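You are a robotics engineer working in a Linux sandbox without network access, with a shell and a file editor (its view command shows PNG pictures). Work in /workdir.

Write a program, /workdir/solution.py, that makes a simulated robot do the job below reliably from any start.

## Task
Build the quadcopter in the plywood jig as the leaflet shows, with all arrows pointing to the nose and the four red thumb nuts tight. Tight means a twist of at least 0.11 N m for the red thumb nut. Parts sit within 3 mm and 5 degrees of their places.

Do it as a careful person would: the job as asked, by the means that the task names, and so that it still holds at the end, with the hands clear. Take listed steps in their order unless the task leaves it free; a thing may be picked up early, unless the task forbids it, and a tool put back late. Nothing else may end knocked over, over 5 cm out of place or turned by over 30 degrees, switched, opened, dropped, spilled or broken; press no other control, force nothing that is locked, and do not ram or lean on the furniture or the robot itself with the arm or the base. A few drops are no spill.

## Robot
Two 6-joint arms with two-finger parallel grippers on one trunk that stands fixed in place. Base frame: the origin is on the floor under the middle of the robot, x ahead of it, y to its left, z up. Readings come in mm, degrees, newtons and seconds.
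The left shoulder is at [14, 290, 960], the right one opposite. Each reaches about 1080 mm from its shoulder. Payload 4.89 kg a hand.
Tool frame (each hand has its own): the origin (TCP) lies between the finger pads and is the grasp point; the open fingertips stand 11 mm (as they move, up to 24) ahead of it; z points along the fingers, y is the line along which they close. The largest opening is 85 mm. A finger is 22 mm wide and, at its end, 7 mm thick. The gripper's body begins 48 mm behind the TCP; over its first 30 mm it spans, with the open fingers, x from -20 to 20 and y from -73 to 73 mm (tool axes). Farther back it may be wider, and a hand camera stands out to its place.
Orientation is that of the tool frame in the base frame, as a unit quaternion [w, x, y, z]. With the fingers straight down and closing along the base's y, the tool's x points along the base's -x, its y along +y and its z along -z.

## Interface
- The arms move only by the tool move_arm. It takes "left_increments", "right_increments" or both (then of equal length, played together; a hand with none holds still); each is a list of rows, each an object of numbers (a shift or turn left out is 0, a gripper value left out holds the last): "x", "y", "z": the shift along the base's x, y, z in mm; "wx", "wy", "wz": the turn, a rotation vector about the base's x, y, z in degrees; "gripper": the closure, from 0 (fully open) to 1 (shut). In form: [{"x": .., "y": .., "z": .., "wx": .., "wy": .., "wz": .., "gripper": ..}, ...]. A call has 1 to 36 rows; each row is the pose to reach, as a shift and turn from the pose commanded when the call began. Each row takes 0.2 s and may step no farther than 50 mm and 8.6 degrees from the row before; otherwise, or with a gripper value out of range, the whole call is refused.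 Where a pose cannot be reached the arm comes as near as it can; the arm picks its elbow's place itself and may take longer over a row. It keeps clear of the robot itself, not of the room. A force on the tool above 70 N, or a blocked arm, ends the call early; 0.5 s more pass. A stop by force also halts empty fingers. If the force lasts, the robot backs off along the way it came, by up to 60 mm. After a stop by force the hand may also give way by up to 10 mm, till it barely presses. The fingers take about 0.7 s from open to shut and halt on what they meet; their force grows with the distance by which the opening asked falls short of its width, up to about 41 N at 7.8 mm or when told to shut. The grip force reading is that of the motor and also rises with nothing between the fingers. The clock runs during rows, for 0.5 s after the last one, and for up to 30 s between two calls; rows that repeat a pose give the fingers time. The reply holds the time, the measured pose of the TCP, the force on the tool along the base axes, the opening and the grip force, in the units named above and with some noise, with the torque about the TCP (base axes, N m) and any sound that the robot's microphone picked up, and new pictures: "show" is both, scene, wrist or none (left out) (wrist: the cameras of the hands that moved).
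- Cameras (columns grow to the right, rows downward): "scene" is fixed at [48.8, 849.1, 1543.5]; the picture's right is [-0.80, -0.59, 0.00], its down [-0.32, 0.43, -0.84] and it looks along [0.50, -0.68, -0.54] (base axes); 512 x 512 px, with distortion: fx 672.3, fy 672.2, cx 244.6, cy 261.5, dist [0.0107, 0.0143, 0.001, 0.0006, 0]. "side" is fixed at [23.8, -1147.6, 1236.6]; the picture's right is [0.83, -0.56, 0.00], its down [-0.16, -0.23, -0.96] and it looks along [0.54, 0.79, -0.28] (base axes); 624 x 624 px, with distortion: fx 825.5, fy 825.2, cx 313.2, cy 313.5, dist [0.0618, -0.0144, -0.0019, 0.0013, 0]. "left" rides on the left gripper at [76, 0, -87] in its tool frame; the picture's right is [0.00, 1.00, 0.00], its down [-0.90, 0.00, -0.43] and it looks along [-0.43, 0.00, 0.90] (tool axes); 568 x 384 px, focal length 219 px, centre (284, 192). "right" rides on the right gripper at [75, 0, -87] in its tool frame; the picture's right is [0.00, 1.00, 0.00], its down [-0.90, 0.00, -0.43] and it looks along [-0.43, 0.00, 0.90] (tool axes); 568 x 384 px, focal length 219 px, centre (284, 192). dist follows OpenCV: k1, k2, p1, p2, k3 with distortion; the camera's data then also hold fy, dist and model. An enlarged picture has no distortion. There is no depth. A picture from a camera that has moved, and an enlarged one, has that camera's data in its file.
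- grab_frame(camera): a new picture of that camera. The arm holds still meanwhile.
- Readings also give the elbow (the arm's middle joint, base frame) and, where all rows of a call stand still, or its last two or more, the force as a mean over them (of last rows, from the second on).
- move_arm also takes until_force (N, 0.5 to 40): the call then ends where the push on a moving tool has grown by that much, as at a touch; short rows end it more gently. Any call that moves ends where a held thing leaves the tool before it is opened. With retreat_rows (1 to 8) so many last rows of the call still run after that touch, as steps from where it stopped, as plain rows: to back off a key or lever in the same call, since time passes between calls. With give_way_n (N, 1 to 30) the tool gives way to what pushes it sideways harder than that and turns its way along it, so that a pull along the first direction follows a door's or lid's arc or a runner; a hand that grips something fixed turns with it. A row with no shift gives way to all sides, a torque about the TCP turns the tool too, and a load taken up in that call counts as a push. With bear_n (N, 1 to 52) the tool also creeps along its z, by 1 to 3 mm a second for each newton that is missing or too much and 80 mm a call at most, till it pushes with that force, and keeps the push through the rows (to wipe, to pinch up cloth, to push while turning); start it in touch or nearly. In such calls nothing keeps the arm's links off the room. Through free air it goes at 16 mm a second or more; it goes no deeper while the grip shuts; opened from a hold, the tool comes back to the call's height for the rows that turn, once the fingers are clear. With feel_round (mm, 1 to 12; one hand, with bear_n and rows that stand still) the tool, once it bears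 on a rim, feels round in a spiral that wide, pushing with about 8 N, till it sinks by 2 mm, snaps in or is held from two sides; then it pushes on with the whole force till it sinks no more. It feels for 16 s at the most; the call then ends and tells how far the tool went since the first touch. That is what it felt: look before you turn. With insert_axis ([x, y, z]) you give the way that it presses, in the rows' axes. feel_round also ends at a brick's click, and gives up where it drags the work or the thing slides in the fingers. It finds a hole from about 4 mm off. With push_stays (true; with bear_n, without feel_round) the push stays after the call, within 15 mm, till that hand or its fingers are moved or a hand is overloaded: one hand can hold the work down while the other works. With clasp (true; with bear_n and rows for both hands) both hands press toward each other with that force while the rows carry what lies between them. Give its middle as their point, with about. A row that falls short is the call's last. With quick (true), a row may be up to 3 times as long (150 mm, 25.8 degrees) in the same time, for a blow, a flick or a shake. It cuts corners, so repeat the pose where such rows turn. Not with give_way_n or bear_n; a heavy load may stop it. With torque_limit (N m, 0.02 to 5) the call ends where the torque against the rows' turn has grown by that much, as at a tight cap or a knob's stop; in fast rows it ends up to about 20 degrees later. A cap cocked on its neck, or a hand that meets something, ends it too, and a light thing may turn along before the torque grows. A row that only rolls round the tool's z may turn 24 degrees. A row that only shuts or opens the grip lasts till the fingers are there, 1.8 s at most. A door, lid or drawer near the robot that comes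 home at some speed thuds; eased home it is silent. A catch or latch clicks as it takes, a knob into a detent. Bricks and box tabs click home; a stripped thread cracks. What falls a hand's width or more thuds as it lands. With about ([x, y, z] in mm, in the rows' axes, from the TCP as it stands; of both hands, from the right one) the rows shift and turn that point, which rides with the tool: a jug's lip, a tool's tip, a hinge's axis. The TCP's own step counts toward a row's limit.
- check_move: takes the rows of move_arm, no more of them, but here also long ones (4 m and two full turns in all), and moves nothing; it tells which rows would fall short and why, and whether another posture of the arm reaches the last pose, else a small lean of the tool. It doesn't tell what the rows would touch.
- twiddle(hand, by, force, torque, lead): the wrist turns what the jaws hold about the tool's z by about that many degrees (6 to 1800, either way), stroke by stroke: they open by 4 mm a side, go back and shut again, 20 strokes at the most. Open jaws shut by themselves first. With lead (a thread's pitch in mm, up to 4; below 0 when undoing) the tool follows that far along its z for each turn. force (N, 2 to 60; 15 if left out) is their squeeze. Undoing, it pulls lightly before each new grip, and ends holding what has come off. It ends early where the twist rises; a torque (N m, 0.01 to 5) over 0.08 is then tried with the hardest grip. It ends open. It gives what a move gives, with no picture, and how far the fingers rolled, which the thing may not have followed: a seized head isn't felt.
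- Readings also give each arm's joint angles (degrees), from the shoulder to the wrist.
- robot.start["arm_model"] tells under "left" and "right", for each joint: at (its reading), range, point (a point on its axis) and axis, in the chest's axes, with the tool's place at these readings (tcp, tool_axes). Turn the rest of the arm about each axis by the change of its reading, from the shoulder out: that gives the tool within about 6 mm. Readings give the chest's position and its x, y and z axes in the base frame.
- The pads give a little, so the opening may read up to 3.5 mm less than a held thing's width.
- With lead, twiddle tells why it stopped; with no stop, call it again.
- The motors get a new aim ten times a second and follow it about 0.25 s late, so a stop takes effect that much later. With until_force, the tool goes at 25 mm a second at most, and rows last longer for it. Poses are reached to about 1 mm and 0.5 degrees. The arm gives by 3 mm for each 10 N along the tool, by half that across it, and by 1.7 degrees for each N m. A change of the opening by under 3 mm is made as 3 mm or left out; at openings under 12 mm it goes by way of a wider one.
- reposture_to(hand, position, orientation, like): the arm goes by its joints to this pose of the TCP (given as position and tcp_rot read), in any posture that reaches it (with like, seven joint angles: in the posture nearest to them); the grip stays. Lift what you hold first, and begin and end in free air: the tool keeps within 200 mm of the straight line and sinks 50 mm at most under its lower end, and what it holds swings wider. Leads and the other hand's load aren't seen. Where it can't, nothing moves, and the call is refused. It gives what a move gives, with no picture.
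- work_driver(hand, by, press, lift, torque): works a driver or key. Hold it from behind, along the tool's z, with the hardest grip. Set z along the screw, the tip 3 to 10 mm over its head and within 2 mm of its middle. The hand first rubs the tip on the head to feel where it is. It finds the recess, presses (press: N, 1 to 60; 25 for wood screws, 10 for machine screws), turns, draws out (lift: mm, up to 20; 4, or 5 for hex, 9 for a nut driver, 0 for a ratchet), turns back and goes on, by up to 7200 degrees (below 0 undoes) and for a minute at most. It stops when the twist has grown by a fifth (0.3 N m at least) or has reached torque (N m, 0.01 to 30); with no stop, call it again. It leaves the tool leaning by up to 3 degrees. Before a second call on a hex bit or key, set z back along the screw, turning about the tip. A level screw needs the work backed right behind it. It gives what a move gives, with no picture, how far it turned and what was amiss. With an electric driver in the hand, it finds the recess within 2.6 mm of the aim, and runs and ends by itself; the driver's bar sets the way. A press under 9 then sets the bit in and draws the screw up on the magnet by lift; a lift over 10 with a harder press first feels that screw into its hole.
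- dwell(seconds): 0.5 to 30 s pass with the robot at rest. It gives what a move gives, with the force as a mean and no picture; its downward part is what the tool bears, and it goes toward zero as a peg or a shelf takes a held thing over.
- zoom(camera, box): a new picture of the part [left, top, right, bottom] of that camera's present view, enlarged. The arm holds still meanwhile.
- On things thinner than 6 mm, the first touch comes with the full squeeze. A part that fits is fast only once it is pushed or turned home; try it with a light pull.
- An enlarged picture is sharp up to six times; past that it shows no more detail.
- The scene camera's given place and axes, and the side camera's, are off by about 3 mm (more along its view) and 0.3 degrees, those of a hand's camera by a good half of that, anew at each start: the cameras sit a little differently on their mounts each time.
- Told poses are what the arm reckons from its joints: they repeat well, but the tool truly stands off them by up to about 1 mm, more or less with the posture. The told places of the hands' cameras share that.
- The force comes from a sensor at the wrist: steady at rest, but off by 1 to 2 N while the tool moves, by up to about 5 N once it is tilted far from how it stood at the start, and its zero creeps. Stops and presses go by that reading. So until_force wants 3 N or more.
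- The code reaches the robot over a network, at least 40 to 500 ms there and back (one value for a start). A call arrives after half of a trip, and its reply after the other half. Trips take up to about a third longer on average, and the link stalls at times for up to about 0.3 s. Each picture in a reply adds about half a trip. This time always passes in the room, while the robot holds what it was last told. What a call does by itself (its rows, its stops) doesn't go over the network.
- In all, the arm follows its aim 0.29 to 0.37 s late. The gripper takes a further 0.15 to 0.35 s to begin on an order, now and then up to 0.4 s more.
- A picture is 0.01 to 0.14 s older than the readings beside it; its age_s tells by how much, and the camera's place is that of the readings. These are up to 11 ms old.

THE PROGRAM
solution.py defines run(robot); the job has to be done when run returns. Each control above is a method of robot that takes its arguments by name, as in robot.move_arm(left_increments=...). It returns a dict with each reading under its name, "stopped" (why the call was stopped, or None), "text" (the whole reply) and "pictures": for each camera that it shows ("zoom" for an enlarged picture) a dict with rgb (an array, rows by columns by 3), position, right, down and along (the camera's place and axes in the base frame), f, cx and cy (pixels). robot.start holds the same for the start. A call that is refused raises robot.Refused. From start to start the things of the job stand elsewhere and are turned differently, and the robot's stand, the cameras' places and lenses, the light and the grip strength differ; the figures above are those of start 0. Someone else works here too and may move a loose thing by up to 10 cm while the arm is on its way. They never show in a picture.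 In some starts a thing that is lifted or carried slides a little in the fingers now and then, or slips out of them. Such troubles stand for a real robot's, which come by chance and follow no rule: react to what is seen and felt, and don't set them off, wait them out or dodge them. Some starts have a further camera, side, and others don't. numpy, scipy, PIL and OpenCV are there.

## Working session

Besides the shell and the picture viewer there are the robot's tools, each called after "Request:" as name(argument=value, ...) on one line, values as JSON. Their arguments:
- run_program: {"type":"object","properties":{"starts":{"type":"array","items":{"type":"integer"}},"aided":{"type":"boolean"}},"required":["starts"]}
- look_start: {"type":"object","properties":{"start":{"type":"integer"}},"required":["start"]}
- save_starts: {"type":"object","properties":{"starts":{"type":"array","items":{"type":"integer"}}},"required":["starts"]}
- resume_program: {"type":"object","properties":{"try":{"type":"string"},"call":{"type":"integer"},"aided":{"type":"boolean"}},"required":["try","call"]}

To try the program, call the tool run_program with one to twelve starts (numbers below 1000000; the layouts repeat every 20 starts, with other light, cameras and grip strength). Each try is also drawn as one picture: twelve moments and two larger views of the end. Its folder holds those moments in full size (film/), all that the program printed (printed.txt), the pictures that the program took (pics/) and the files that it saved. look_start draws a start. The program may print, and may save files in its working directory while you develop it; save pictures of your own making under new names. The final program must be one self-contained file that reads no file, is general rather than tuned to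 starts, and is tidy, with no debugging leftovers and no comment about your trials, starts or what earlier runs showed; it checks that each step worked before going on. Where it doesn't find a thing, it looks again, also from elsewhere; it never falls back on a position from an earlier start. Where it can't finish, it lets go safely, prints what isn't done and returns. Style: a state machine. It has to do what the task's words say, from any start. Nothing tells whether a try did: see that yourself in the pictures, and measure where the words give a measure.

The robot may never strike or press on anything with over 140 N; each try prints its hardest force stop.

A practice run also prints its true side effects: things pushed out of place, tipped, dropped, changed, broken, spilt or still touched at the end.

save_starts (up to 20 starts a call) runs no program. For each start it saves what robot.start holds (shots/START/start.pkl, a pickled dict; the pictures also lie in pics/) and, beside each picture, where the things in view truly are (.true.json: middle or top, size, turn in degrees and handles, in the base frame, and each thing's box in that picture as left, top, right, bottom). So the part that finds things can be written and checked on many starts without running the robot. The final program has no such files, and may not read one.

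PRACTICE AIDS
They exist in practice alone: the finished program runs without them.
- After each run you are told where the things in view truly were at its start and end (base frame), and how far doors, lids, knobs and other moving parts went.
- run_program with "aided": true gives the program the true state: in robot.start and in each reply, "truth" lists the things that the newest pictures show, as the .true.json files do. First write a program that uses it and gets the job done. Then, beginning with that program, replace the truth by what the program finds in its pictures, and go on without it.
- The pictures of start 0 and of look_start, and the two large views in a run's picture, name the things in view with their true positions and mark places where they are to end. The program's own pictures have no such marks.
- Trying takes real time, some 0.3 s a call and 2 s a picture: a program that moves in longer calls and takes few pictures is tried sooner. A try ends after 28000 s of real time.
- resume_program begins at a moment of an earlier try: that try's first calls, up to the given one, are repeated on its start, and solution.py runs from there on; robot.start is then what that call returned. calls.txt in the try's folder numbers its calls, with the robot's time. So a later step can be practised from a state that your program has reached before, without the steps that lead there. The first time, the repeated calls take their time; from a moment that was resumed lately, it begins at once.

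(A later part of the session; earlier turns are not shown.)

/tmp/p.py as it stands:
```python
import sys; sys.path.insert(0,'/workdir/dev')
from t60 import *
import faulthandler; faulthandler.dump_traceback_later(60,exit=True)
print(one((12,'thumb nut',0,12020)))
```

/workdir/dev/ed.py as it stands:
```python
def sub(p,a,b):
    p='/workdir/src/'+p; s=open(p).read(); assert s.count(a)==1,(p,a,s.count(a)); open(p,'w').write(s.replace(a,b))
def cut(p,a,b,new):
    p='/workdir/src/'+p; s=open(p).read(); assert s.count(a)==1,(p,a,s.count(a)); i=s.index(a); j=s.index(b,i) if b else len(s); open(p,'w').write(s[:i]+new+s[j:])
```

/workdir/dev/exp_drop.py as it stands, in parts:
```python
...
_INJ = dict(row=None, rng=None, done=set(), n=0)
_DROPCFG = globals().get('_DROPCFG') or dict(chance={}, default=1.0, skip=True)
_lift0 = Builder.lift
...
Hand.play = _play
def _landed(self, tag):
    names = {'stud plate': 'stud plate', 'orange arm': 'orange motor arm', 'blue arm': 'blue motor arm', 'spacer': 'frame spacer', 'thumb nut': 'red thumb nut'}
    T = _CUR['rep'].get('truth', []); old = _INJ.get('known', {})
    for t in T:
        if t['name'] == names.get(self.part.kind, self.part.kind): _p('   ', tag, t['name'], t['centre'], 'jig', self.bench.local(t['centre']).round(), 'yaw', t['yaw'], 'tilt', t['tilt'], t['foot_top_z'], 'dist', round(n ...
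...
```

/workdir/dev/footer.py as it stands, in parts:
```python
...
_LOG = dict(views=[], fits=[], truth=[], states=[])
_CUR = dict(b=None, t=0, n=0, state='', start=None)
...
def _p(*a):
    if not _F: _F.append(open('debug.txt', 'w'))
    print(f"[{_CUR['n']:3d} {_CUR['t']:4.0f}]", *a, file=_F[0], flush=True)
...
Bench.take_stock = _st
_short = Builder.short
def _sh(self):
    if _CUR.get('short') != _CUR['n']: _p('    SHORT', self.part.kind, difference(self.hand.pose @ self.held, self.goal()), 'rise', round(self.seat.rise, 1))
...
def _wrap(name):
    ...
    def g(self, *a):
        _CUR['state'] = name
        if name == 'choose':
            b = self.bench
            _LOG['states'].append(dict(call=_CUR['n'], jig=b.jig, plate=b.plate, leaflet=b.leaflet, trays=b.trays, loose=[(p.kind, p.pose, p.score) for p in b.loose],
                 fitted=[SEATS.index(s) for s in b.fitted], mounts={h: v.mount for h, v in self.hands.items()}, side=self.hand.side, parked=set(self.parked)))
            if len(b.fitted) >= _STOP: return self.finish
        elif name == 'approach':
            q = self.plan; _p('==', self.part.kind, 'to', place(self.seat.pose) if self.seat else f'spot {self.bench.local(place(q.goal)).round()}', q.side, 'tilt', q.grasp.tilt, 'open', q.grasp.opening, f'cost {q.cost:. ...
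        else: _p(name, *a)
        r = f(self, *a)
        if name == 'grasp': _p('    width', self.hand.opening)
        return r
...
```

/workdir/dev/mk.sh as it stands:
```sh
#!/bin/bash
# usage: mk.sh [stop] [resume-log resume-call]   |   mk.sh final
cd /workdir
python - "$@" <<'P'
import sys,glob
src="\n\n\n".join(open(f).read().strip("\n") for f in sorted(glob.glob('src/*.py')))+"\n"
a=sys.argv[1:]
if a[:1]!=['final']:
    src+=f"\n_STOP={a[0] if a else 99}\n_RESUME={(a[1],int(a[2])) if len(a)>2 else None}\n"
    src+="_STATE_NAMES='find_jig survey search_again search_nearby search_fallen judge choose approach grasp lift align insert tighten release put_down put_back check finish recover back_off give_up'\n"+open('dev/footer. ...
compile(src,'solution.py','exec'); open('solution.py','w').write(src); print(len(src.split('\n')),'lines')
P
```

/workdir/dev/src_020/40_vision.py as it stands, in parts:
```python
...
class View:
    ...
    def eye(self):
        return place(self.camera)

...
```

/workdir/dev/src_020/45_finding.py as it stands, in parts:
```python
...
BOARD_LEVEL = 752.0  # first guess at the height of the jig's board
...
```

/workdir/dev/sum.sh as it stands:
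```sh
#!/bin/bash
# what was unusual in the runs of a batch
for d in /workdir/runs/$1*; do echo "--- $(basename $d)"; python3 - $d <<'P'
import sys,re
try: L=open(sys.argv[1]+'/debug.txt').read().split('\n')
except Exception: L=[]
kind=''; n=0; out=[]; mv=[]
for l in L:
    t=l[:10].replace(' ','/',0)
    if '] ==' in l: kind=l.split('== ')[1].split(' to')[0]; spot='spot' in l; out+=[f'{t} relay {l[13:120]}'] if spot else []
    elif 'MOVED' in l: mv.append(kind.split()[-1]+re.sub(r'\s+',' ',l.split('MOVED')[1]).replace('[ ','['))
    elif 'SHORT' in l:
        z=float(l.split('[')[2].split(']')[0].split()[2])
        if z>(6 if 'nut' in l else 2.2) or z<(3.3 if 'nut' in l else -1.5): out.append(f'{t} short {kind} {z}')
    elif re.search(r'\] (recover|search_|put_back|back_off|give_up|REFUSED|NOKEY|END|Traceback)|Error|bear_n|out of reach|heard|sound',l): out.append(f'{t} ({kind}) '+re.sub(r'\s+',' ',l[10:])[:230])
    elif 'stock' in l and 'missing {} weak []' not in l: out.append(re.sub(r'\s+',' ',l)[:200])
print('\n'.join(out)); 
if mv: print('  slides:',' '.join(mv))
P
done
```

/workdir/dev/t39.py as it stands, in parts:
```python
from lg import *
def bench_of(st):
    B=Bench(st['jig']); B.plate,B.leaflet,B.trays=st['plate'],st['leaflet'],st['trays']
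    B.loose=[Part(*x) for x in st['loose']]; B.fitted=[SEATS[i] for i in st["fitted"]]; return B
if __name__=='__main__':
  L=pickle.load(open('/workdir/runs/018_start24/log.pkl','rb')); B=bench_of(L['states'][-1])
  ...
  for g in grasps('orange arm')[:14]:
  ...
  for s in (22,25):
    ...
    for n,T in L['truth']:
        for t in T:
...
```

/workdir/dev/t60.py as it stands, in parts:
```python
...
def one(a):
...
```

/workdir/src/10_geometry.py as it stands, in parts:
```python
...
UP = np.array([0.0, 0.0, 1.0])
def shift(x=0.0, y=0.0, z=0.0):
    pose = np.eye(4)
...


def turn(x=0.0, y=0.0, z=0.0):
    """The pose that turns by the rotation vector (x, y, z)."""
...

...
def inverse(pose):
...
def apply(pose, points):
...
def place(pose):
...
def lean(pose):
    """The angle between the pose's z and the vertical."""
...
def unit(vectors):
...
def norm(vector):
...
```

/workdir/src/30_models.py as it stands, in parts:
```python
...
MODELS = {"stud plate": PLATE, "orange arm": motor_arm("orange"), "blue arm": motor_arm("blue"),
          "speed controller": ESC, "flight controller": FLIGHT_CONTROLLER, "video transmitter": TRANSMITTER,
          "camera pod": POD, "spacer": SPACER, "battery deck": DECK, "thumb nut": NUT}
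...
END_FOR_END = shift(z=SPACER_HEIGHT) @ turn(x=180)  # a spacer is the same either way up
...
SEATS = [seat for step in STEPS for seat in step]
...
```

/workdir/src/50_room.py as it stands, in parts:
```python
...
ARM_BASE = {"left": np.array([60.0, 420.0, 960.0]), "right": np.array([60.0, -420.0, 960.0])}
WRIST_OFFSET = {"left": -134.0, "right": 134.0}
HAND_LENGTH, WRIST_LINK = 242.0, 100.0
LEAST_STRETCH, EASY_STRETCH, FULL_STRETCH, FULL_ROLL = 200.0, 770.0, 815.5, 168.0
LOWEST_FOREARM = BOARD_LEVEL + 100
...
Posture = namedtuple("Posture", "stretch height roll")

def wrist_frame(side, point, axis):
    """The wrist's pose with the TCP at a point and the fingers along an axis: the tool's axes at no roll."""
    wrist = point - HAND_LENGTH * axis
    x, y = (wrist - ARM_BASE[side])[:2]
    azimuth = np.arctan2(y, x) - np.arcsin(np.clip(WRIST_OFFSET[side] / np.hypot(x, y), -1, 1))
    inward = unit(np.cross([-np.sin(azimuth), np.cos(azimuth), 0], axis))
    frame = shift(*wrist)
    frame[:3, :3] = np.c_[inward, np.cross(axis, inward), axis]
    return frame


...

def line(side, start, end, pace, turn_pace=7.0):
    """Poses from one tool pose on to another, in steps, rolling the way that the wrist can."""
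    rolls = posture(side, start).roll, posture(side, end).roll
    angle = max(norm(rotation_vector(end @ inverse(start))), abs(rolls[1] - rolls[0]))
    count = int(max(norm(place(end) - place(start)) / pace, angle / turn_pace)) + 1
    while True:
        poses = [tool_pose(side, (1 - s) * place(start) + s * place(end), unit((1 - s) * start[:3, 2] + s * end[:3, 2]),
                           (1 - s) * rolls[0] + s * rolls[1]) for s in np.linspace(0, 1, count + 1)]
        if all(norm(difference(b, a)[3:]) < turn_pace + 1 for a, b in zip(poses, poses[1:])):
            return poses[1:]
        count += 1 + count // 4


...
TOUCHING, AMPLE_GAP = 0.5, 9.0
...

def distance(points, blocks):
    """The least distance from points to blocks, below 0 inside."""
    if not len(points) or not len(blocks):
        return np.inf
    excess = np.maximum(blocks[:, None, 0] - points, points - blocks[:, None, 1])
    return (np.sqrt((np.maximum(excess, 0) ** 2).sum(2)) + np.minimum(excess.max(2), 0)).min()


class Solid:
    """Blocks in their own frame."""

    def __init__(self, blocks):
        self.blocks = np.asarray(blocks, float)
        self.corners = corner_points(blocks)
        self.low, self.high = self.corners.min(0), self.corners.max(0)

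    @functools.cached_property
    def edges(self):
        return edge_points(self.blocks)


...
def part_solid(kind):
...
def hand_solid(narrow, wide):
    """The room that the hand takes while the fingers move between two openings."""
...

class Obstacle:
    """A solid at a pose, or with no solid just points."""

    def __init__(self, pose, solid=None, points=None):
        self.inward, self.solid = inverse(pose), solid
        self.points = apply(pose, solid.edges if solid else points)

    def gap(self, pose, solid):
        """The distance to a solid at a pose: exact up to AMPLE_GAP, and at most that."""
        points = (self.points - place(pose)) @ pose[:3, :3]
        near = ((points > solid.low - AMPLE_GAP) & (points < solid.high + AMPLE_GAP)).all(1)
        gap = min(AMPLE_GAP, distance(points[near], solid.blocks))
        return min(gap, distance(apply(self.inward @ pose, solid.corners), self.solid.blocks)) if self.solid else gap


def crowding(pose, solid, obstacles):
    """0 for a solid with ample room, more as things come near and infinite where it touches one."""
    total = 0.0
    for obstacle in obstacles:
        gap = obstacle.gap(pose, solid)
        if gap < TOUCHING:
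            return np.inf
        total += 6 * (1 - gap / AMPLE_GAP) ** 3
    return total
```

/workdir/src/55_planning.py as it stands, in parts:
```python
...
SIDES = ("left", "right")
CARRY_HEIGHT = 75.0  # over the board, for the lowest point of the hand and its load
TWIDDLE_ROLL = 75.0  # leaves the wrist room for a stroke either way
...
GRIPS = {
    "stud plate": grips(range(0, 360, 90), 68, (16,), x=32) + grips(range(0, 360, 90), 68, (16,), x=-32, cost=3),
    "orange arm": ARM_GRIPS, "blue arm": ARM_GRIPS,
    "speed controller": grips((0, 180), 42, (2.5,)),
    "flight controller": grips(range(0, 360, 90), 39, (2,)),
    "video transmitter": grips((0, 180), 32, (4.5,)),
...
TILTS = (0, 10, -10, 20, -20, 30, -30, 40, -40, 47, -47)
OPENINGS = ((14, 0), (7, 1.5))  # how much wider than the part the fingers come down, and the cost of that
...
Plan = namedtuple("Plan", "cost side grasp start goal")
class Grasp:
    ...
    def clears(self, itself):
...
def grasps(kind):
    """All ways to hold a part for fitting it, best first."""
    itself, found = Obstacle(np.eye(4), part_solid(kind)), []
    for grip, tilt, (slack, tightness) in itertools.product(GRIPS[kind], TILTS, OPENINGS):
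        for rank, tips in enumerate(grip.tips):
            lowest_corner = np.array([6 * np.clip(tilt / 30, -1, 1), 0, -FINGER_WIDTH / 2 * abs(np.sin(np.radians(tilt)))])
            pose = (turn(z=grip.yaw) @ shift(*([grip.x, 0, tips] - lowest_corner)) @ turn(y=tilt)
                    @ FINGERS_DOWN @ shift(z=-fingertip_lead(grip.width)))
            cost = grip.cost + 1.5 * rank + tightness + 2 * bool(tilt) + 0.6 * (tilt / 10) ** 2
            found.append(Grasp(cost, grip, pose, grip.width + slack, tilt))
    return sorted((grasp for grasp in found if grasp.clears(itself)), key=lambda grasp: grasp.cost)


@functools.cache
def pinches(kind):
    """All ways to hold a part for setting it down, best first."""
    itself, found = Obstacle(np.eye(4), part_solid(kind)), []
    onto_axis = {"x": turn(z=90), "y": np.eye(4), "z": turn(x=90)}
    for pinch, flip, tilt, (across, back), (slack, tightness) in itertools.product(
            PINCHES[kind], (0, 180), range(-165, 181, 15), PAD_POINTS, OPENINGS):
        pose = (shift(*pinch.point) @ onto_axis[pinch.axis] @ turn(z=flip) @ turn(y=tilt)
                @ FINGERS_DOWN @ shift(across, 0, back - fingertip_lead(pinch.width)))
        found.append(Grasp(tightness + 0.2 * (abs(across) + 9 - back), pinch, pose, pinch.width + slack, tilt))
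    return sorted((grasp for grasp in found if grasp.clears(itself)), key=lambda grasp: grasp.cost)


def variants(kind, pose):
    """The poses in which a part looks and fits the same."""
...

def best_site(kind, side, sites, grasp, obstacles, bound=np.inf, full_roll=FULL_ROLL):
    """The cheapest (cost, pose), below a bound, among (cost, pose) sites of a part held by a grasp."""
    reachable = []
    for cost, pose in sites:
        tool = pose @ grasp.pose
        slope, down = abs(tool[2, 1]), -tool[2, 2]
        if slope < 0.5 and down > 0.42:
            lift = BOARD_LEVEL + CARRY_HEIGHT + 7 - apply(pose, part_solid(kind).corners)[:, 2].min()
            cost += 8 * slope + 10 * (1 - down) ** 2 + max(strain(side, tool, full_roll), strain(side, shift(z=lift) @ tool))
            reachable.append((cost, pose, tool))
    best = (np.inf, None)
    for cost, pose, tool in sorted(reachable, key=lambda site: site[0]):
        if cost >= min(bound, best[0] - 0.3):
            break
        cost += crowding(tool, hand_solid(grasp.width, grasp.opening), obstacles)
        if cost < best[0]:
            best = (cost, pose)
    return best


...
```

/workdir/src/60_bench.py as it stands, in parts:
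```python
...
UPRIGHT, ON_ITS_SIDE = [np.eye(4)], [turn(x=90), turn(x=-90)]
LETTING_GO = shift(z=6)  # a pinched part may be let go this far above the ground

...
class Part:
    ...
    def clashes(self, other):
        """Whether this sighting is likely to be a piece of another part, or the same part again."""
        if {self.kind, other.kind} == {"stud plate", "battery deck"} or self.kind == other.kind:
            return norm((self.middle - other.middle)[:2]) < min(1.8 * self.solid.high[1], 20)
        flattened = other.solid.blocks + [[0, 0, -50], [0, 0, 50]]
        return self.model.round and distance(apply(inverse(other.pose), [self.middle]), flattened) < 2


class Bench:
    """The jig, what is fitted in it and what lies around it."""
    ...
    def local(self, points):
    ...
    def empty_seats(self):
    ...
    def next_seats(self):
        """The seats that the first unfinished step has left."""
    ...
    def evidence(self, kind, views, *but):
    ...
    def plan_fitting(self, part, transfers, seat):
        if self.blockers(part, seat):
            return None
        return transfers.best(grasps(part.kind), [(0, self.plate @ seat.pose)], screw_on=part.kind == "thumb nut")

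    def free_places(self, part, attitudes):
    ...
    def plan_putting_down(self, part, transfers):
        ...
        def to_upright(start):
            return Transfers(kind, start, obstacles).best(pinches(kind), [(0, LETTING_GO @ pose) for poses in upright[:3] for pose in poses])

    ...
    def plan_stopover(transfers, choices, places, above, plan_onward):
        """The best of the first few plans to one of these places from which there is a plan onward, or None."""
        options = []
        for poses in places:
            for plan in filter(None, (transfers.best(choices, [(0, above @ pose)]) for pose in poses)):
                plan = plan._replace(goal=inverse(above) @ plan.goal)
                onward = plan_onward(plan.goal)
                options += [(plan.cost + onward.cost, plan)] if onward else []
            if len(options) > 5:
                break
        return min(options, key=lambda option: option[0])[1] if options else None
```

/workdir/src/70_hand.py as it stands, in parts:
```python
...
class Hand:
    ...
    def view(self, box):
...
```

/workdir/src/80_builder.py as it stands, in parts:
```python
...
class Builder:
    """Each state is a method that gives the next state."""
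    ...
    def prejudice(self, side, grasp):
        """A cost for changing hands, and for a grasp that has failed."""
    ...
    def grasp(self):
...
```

```bash
cd /workdir; rm -rf dev/src_021; cp -r src dev/src_021; grep -n "posture(\|wrist_frame\|strain(\|best_site\|\.best(" src/*.py | cut -c1-170; cd dev; cat > /tmp/e.py <<'P'
from ed import *
cut('50_room.py','def wrist_frame','def line(','''def wrist_link(side, wrist, axis):
    """The direction from the wrist to the forearm's end, with the fingers along an axis: the tool's x at no roll."""
    x, y, _ = np.moveaxis(wrist - ARM_BASE[side], -1, 0)
    azimuth = np.arctan2(y, x) - np.arcsin(np.clip(WRIST_OFFSET[side] / np.hypot(x, y), -1, 1))
    return unit(np.cross(np.stack([-np.sin(azimuth), np.cos(azimuth), np.zeros_like(x)], -1), axis))


def posture(side, tools):
    """The Posture for one tool pose or for an array of them."""
    x, y, axis, point = np.moveaxis(tools[..., :3, :], -1, 0)
    wrist = point - HAND_LENGTH * axis
    link = wrist_link(side, wrist, axis)
    end = wrist + WRIST_LINK * link
    stretch = np.sqrt(np.maximum(((end - ARM_BASE[side]) ** 2).sum(-1) - WRIST_OFFSET[side] ** 2, 0))
    return Posture(stretch, end[..., 2], np.degrees(np.arctan2((link * y).sum(-1), (link * x).sum(-1))))


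def tool_pose(side, point, axis, roll):
    pose, link = shift(*point), wrist_link(side, point - HAND_LENGTH * axis, axis)
    pose[:3, :3] = np.c_[link, np.cross(axis, link), axis]
    return pose @ turn(z=-roll)


def strain(side, tools, full_roll=FULL_ROLL):
    """0 for a pose that the arm takes with ease, more toward its limits and infinite beyond."""
    stretch, height, roll = posture(side, tools)
    within = (LEAST_STRETCH < stretch) & (stretch < FULL_STRETCH) & (height > LOWEST_FOREARM) & (np.abs(roll) < full_roll)
    reaching = np.maximum(0, (stretch - EASY_STRETCH) / (FULL_STRETCH - EASY_STRETCH))
    return np.where(within, 4 * reaching ** 2 + 8 * reaching ** 12 + (roll / full_roll) ** 4, np.inf)


''')
cut('50_room.py','def distance(','class Solid','''def distances(points, blocks):
    """For each point, the least distance to blocks, below 0 inside."""
    excess = np.maximum(blocks[:, None, 0] - points, points - blocks[:, None, 1])
    return (np.sqrt((np.maximum(excess, 0) ** 2).sum(2)) + np.minimum(excess.max(2), 0)).min(0)


''')
cut('50_room.py','class Obstacle',None,'''class Obstacle:
    """A solid at a pose, or with no solid just points."""

    def __init__(self, pose, solid=None, points=None):
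        self.inward, self.solid = inverse(pose), solid
        self.points = apply(pose, solid.edges if solid else points)
        self.centre = self.points.sum(0) / max(len(self.points), 1)
        self.radius = np.linalg.norm(self.points - self.centre, axis=1).max(initial=0)

    def gap(self, pose, solid):
        """The distance to a solid at a pose: exact up to AMPLE_GAP, and at most that."""
        gap = distances(apply(self.inward @ pose, solid.corners), self.solid.blocks).min() if self.solid else np.inf
        if gap < 0:
            return gap
        points = (self.points - place(pose)) @ pose[:3, :3]
        near = ((points > solid.low - AMPLE_GAP) & (points < solid.high + AMPLE_GAP)).all(1)
        return min(gap, distances(points[near], solid.blocks).min(initial=AMPLE_GAP))


def crowding(pose, solid, obstacles):
    """0 for a solid with ample room, more as things come near and infinite where it touches one."""
    centres = (np.array([obstacle.centre for obstacle in obstacles]) - place(pose)) @ pose[:3, :3]
    total = 0.0
    for obstacle, distance in zip(obstacles, distances(centres, solid.blocks)):
        gap = obstacle.gap(pose, solid) if distance < obstacle.radius + AMPLE_GAP else AMPLE_GAP
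        if gap < TOUCHING:
            return np.inf
        total += 6 * (1 - gap / AMPLE_GAP) ** 3
    return total
''')
sub('60_bench.py','distance(apply(inverse(other.pose), [self.middle]), flattened) < 2','distances(apply(inverse(other.pose), [self.middle]), flattened)[0] < 2')
sub('55_planning.py','''    return sorted((grasp for grasp in found if grasp.clears(itself)), key=lambda grasp: grasp.cost)


@functools.cache
def pinches(kind):
    """All ways to hold a part for setting it down, best first."""
    itself, found = Obstacle(np.eye(4), part_solid(kind)), []
''','''    return tuple(grasp for grasp in found if grasp.clears(itself))


@functools.cache
def pinches(kind):
    """All ways to hold a part for setting it down."""
    itself, found = Obstacle(np.eye(4), part_solid(kind)), []
''')
sub('55_planning.py','"""All ways to hold a part for fitting it, best first."""','"""All ways to hold a part for fitting it."""')
sub('55_planning.py','''        pose = (shift(*pinch.point) @ onto_axis''','''        if MODELS[kind].round and (flip or pinch.axis == "z" and tilt):
            continue
        pose = (shift(*pinch.point) @ onto_axis''')
sub('55_planning.py','''    return sorted((grasp for grasp in found if grasp.clears(itself)), key=lambda grasp: grasp.cost)
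''','''    return tuple(grasp for grasp in found if grasp.clears(itself))
''')
sub('55_planning.py','''    for grip, tilt, (slack, tightness) in itertools.product(GRIPS[kind], TILTS, OPENINGS):''','''    for grip, tilt, (slack, tightness) in itertools.product(GRIPS[kind], TILTS, OPENINGS):''')
cut('55_planning.py','def best_site',None,'''def efforts(kind, side, sites, choices, full_roll=FULL_ROLL):
    """For each grasp and each of a part's poses, the cost of having the hand there and over it."""
    tools = sites @ np.array([grasp.pose for grasp in choices])[:, None]
    lifted = tools.copy()
    lifted[..., 2, 3] += [BOARD_LEVEL + CARRY_HEIGHT + 7 - apply(site, part_solid(kind).corners)[:, 2].min() for site in sites]
    slope, down = np.abs(tools[..., 2, 1]), -tools[..., 2, 2]
    costs, fair = np.full(slope.shape, np.inf), (slope < 0.5) & (down > 0.42)
    costs[fair] = np.maximum(strain(side, tools[fair], full_roll), strain(side, lifted[fair]))
    return costs + 8 * slope + 10 * (1 - down) ** 2


def best_site(sites, costs, grasp, obstacles, bound=np.inf):
    """The cheapest (cost, pose) among the sites of a part held by a grasp, with the room for the hand counted in."""
    best = (np.inf, None)
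    for k in np.argsort(costs):
        if costs[k] >= min(bound, best[0] - 0.3):
            break
        cost = costs[k] + crowding(sites[k] @ grasp.pose, hand_solid(grasp.width, grasp.opening), obstacles)
        if cost < best[0]:
            best = (cost, sites[k])
    return best


class Transfers:
    """The ways to carry a part away from a pose with one hand.  prejudice(side, grasp) is a further cost."""

    def __init__(self, kind, start, obstacles, prejudice=lambda side, grasp: 0):
        self.kind, self.obstacles, self.prejudice = kind, obstacles, prejudice
        ends = (start, start @ END_FOR_END) if kind == "spacer" else (start,)
        starts = np.array([pose for end in ends for pose in variants(kind, end)])
        self.efforts = functools.cache(lambda side, choices: efforts(kind, side, starts, choices))
        self.pick = functools.cache(lambda side, choices, k: best_site(starts, self.efforts(side, choices)[k], choices[k], obstacles))

    def best(self, choices, goals, full_roll=FULL_ROLL):
        """The best Plan with one of these grasps to one of the goal poses, or None."""
        goals = np.array([variant for pose in goals for variant in variants(self.kind, pose)])
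        puts = {side: efforts(self.kind, side, goals, choices, full_roll) for side in SIDES}
        hopes = [(choices[k].cost + self.prejudice(side, choices[k]), least, side, k) for side in SIDES
                 for k, least in enumerate(self.efforts(side, choices).min(1) + puts[side].min(1)) if least < np.inf]
        best = Plan(60.0, None, None, None, None)
        for cost, least, side, k in sorted(hopes, key=lambda hope: hope[0] + hope[1]):
            if cost + least >= best.cost:
                break
            pick_cost, pick = self.pick(side, choices, k)
            put_cost, put = best_site(goals, puts[side][k], choices[k], self.obstacles, best.cost - cost - pick_cost)
            if cost + pick_cost + put_cost < best.cost:
                best = Plan(cost + pick_cost + put_cost, side, choices[k], pick, put)
        return best if best.side else None
''')
sub('60_bench.py','''        return transfers.best(grasps(part.kind), [(0, self.plate @ seat.pose)], screw_on=part.kind == "thumb nut")
''','''        if part.kind == "thumb nut":
            return transfers.best(tuple(grasp for grasp in grasps(part.kind) if not grasp.tilt), [self.plate @ seat.pose], TWIDDLE_ROLL)
        return transfers.best(grasps(part.kind), [self.plate @ seat.pose])
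''')
sub('60_bench.py','[(0, LETTING_GO @ pose) for poses in upright[:3] for pose in poses]','[LETTING_GO @ pose for poses in upright[:3] for pose in poses]')
sub('60_bench.py','[(0, above @ pose)]','[above @ pose]')
sub('60_bench.py','LETTING_GO = shift(z=6)','LETTING_GO = shift(z=10)')
P
python /tmp/e.py 2>&1 || (cd /workdir/dev; PYTHONPATH=. python /tmp/e.py); timeout 100 python /tmp/p.py 2>&1 | head -30
```

```text
src/50_room.py:13:def wrist_frame(side, point, axis):
src/50_room.py:24:def posture(side, tool):
src/50_room.py:25:    wrist = wrist_frame(side, place(tool), tool[:3, 2])
src/50_room.py:32:    return wrist_frame(side, point, axis) @ shift(z=HAND_LENGTH) @ turn(z=-roll)
src/50_room.py:35:def strain(side, tool, full_roll=FULL_ROLL):
src/50_room.py:37:    stretch, height, roll = posture(side, tool)
src/50_room.py:46:    rolls = posture(side, start).roll, posture(side, end).roll
src/55_planning.py:96:def best_site(kind, side, sites, grasp, obstacles, bound=np.inf, full_roll=FULL_ROLL):
src/55_planning.py:104:            cost += 8 * slope + 10 * (1 - down) ** 2 + max(strain(side, tool, full_roll), strain(side, shift(z=lift) @ tool))
src/55_planning.py:123:        self.pick = functools.cache(lambda side, grasp: best_site(kind, side, starts, grasp, obstacles))
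src/55_planning.py:136:                goal_cost, goal = best_site(self.kind, side, goals, grasp, self.obstacles, best.cost - cost,
src/60_bench.py:230:        return transfers.best(grasps(part.kind), [(0, self.plate @ seat.pose)], screw_on=part.kind == "thumb nut")
src/60_bench.py:266:            return Transfers(kind, start, obstacles).best(pinches(kind), [(0, LETTING_GO @ pose) for poses in upright[:3] for pose in poses])
src/60_bench.py:278:            for plan in filter(None, (transfers.best(choices, [(0, above @ pose)]) for pose in poses)):
src/80_builder.py:28:    return next((tool for tool in tools if strain(side, tool) < 2), tools[-1])
src/80_builder.py:207:                (tool for tool in tools if strain(side, tool) < 3 and not crowding(tool, hand_solid(0, WIDE_OPEN), obstacles)), 1)
src/80_builder.py:243:        aside = [pose for pose in aside if strain(hand.side, pose) < 6 and not crowding(pose, solid, obstacles)]
Traceback (most recent call last):
  File "/tmp/e.py", line 1, in <module>
    from ed import *
ModuleNotFoundError: No module named 'ed'
12 thumb nut 0 at [ -9. 288.] g 747: [lean90 r pinch z 0>15 c2 7s] [lean0 l pinch y 45>45 c7 3s] [seat r grip 0>0 c3 0s]
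```

```bash
cd /workdir/dev; export OMP_NUM_THREADS=1 OPENBLAS_NUM_THREADS=1; time timeout 570 python t60.py 3,12
```

```text
3 orange arm 0 at [ 40. -93.] g 753: [lean90 l pinch z 10>0 c2 3s] [lean0 l pinch x 45>45 c3 1s] [seat l grip 0>0 c1 0s]
12 orange arm 0 at [ 86. 196.] g 752: [lean0 r pinch x 35>45 c3 2s] [seat r grip 0>0 c0 0s]
3 orange arm 1 at [ 1. 75.] g 753: [lean90 r pinch z 14>15 c1 1s] [lean0 l pinch x 45>45 c3 1s] [seat l grip 0>0 c0 0s]
12 orange arm 1 at [  41. -106.] g 752: [lean0 l pinch x 35>45 c3 1s] [seat l grip 0>0 c0 0s]
3 orange arm 2 at [ 14. 181.] g 753: [speed controllerlean0 l grip 10>10 c7 2s] NONE 1s
12 orange arm 2 at [ 122. -117.] g 752: [lean90 l pinch x 61>30 c7 1s] [lean0 l pinch x 45>45 c3 1s] [seat l grip 0>0 c0 0s]
3 spacer 0 at [ -32. -139.] g 753: [lean0 l grip 50>40 c17 3s] [seat l grip 0>0 c3 1s]
12 spacer 0 at [   1. -139.] g 752: [lean0 l grip 50>40 c20 2s] [seat r grip 0>0 c3 1s]
3 thumb nut 0 at [103.  72.] g 753: NONE 4s
12 thumb nut 0 at [ -9. 288.] g 747: [lean90 r pinch z 0>15 c2 8s] [lean0 l pinch y 45>45 c7 3s] [seat r grip 0>0 c3 0s]
3 thumb nut 1 at [ -11. -278.] g 747: [lean90 l pinch y 60>30 c7 9s] [lean0 r pinch y 30>60 c10 3s] [seat r grip 0>0 c3 0s]
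12 thumb nut 1 at [-49. -94.] g 752: [lean90 l pinch y 45>45 c8 9s] [lean0 r pinch y 30>60 c15 3s] [seat r grip 0>0 c3 0s]
3 camera pod 0 at [ 55. 233.] g 741: [lean0 l pinch x 45>45 c4 2s] [seat l grip 0>0 c3 0s]
12 camera pod 0 at [ 26. -69.] g 752: [lean0 l pinch x 60>30 c8 1s] [seat r grip 0>0 c3 0s]
3 camera pod 1 at [ -23. -239.] g 747: [lean0 l pinch y 45>45 c5 1s] [seat l grip 0>0 c2 0s]
12 camera pod 1 at [129. 185.] g 740: [lean90 r pinch z 45>45 c5 3s] [lean0 l pinch x 45>45 c4 1s] [seat r grip 0>0 c2 0s]
3 camera pod 2 at [  77. -192.] g 747: [lean90 l pinch x 60>30 c7 3s] [lean0 l pinch x 45>45 c3 1s] [seat r grip 0>0 c2 0s]
12 camera pod 2 at [-29. -98.] g 752: [lean90 l pinch x 30>60 c8 2s] [lean0 r pinch x 30>60 c4 3s] [seat l grip 0>0 c2 0s]
3 video transmitter 0 at [ 59. 141.] g 753: [lean0 r pinch x 45>45 c10 2s] [seat l grip 0>0 c6 0s]
12 video transmitter 0 at [  60. -238.] g 747: [lean90 l pinch z 0>0 c0 2s] [lean0 l pinch x 60>30 c7 1s] [seat r grip 10>10 c10 0s]
3 video transmitter 1 at [  56. -273.] g 747: [lean90 l pinch x 48>45 c13 2s] [lean0 l pinch x 45>45 c9 1s] [seat l grip 0>0 c6 0s]
12 video transmitter 1 at [  87. -223.] g 747: NONE 1s
3 speed controller 0 at [ 151. -143.] g 741: [lean90 l pinch x 30>60 c17 4s] [lean0 l pinch x 30>60 c6 2s] [seat l grip 10>10 c10 0s]
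12 speed controller 0 at [ -33. -190.] g 747: [lean90 l pinch x 60>30 c14 4s] [lean0 r pinch x 45>45 c4 2s] [seat r grip 10>10 c10 0s]
3 flight controller 0 at [155. 180.] g 741: [lean90 l pinch x 30>60 c9 5s] [lean0 r pinch x 30>60 c7 2s] [seat l grip 0>0 c7 0s]
12 flight controller 0 at [ 12. 103.] g 752: [lean90 l pinch x 30>60 c10 5s] [lean0 r pinch x 30>60 c5 2s] [seat r grip 0>0 c8 0s]
3 battery deck 0 at [  7. 273.] g 747: [seat r grip 10>10 c6 0s]
12 battery deck 0 at [  61. -248.] g 747: [seat l grip 0>0 c5 0s]
3 battery deck 1 at [  -2. -125.] g 753: NONE 2s
12 battery deck 1 at [ 100. -282.] g 747: NONE 2s
3 stud plate 0 at [ 23. 271.] g 747: [seat l grip 0>0 c1 0s]
12 stud plate 0 at [16. 74.] g 752: [seat r grip 0>0 c0 0s]
3 stud plate 1 at [103. -87.] g 753: [lean0 r grip 60>30 c10 1s] [seat l grip 0>0 c0 0s]
12 stud plate 1 at [   5. -126.] g 752: [orange armlean0 l grip 1>0 c0 4s] NONE 1s
real	1m4.425s
user	2m0.660s
sys	0m1.009s
```

```bash
cd /workdir/dev; python - <<'P'
s=open('footer.py').read()
s=s.replace('''_short = Builder.short
''','''_NAMES = {'orange arm': 'orange motor arm', 'blue arm': 'blue motor arm', 'spacer': 'frame spacer', 'thumb nut': 'red thumb nut'}
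_CENTRE={'stud plate':(0,0,24.5),'orange arm':(90.8,0,14.6),'blue arm':(90.8,0,14.6),'speed controller':(-5.3,0,5.3),'flight controller':(0,0,4.5),'video transmitter':(-17.5,0,15.6),'camera pod':(5.5,0,12.3),'spacer':(0,0,15),'battery deck':(0,0,2.5),'thumb nut':(0,0,6)}
def _vs(p):
    c = apply(p.pose, _CENTRE[p.kind]); T = [t for t in _CUR['rep'].get('truth', []) if t['name'] == _NAMES.get(p.kind, p.kind)]
    s = f"{p.score:.2f} at {_CUR['b'].bench.local(c).round()} lean {lean(p.pose):.0f}"
    if T:
        t = min(T, key=lambda t: norm(np.array(t['centre']) - c)); s += f" err {(c - t['centre']).round(1)} true tilt {t['tilt']}"
    return s
_strays = Bench.strays
def _str(self, kind, views, point, radius, most):
    t = _time.process_time(); r = _strays(self, kind, views, point, radius, most)
    _p('    strays', kind, 'v', [v.n for v in views], f'{_time.process_time() - t:.0f}s', ' | '.join(map(_vs, r[:3])))
    _LOG.setdefault('strays', []).append(dict(call=_CUR['n'], kind=kind, views=[v.n for v in views], point=point, radius=radius, found=[(p.score, p.pose) for p in r], state=_state(_CUR['b'])))
    return r
Bench.strays = _str
_identify = Bench.identify
def _idf(self, stray, views):
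    r = _identify(self, stray, views); _p('    identify', r and _vs(r)); return r
Bench.identify = _idf
_attitude_score = attitude_score
def attitude_score(kind, evidence, pose):
    r = _attitude_score(kind, evidence, pose)
    if _CUR['state'] == 'approach': _p('    attitude', round(r, 2), 'v', evidence[0].view.n)
    return r
def _state(self):
    b = self.bench
    return dict(call=_CUR['n'], jig=b.jig, plate=b.plate, leaflet=b.leaflet, trays=b.trays, loose=[(p.kind, p.pose, p.score) for p in b.loose], fallen=[p.fallen for p in b.loose],
                 fitted=[SEATS.index(s) for s in b.fitted], mounts={h: v.mount for h, v in self.hands.items()}, side=self.hand.side, parked=set(self.parked))
_short = Builder.short
''')
i=s.index("            _LOG['states'].append(dict(call"); j=s.index("            if len(b.fitted) >= _STOP")
s=s[:i]+"            _LOG['states'].append(_state(self))\n"+s[j:]
s=s.replace("""f'cost {q.cost:.1f} score {self.part.score:.2f}', self.bench.local(self.part.middle).round())""","""f'cost {q.cost:.1f} score {self.part.score:.2f}', self.bench.local(self.part.middle).round(), *([q.grasp.grip, f'lean {lean(q.start):.0f}>{lean(q.goal):.0f} tool {180 - lean(q.start @ q.grasp.pose):.0f}>{180 - lean(q.goal @ q.grasp.pose):.0f}'] if self.part.fallen else []))
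        """.rstrip())
s=s.replace("""        else: _p(name, *a)
""","""        else: _p(name, *a)
        if name == 'approach': _LOG.setdefault('plans', []).append(dict(call=_CUR['n'], kind=self.part.kind, start=q.start, goal=q.goal, grasp=q.grasp.pose, opening=q.grasp.opening, side=q.side))
""")
open('footer.py','w').write(s)
d=open('exp_drop.py').read()
i=d.index('def _landed')
d=d[:i]+'''_give_up0 = Builder.give_up
def _give_up(self, trouble):
    if self.held is not None or not self.bench or 'blocked' in trouble or not self.bench.next_seats(): return _give_up0(self, trouble)
    seat = self.bench.next_seats()[0]; _p('SKIPPING', seat.kind, trouble)
    if seat.kind == 'stud plate': return _give_up0(self, trouble)
    self.bench.fitted.append(seat); self.tries.clear()
    P = [p for p in self.bench.loose if p.kind == seat.kind]
    if len(P) > sum(s.kind == seat.kind for s in self.bench.empty_seats()): self.bench.loose.remove(max(P, key=lambda p: p.fallen))
    return self.choose
Builder.give_up = _give_up
_choose0 = Builder.choose
def _choose(self):
    _INJ.setdefault('t0', _time.time())
    if _time.time() - _INJ['t0'] > 3000: _p('TIME IS UP'); return self.finish
    return _choose0(self)
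Builder.choose = _choose
'''
d=d.replace("globals().get('_DROPCFG') or dict(chance={}, default=1.0, skip=True)","dict(chance={'stud plate': .3, 'orange arm': .25, 'blue arm': .25, 'spacer': .25, 'thumb nut': .3}, default=.35)")
open('exp_recover.py','w').write(d)
s=open('sum.sh').read()
s=s.replace("recover|search_|put_back","recover|INJECT|SKIPPING|TIME|search_|put_back").replace("|Error|bear_n","|strays|identify|attitude|Error|bear_n").replace("if spot else []","if spot or 'lean' in l else []").replace("l[13:120]","re.sub(r\" +\",\" \",l[13:260])")
open('sum.sh','w').write(s)
P
cd /workdir; EXP=recover dev/mk.sh
```

```text
2300 lines
```

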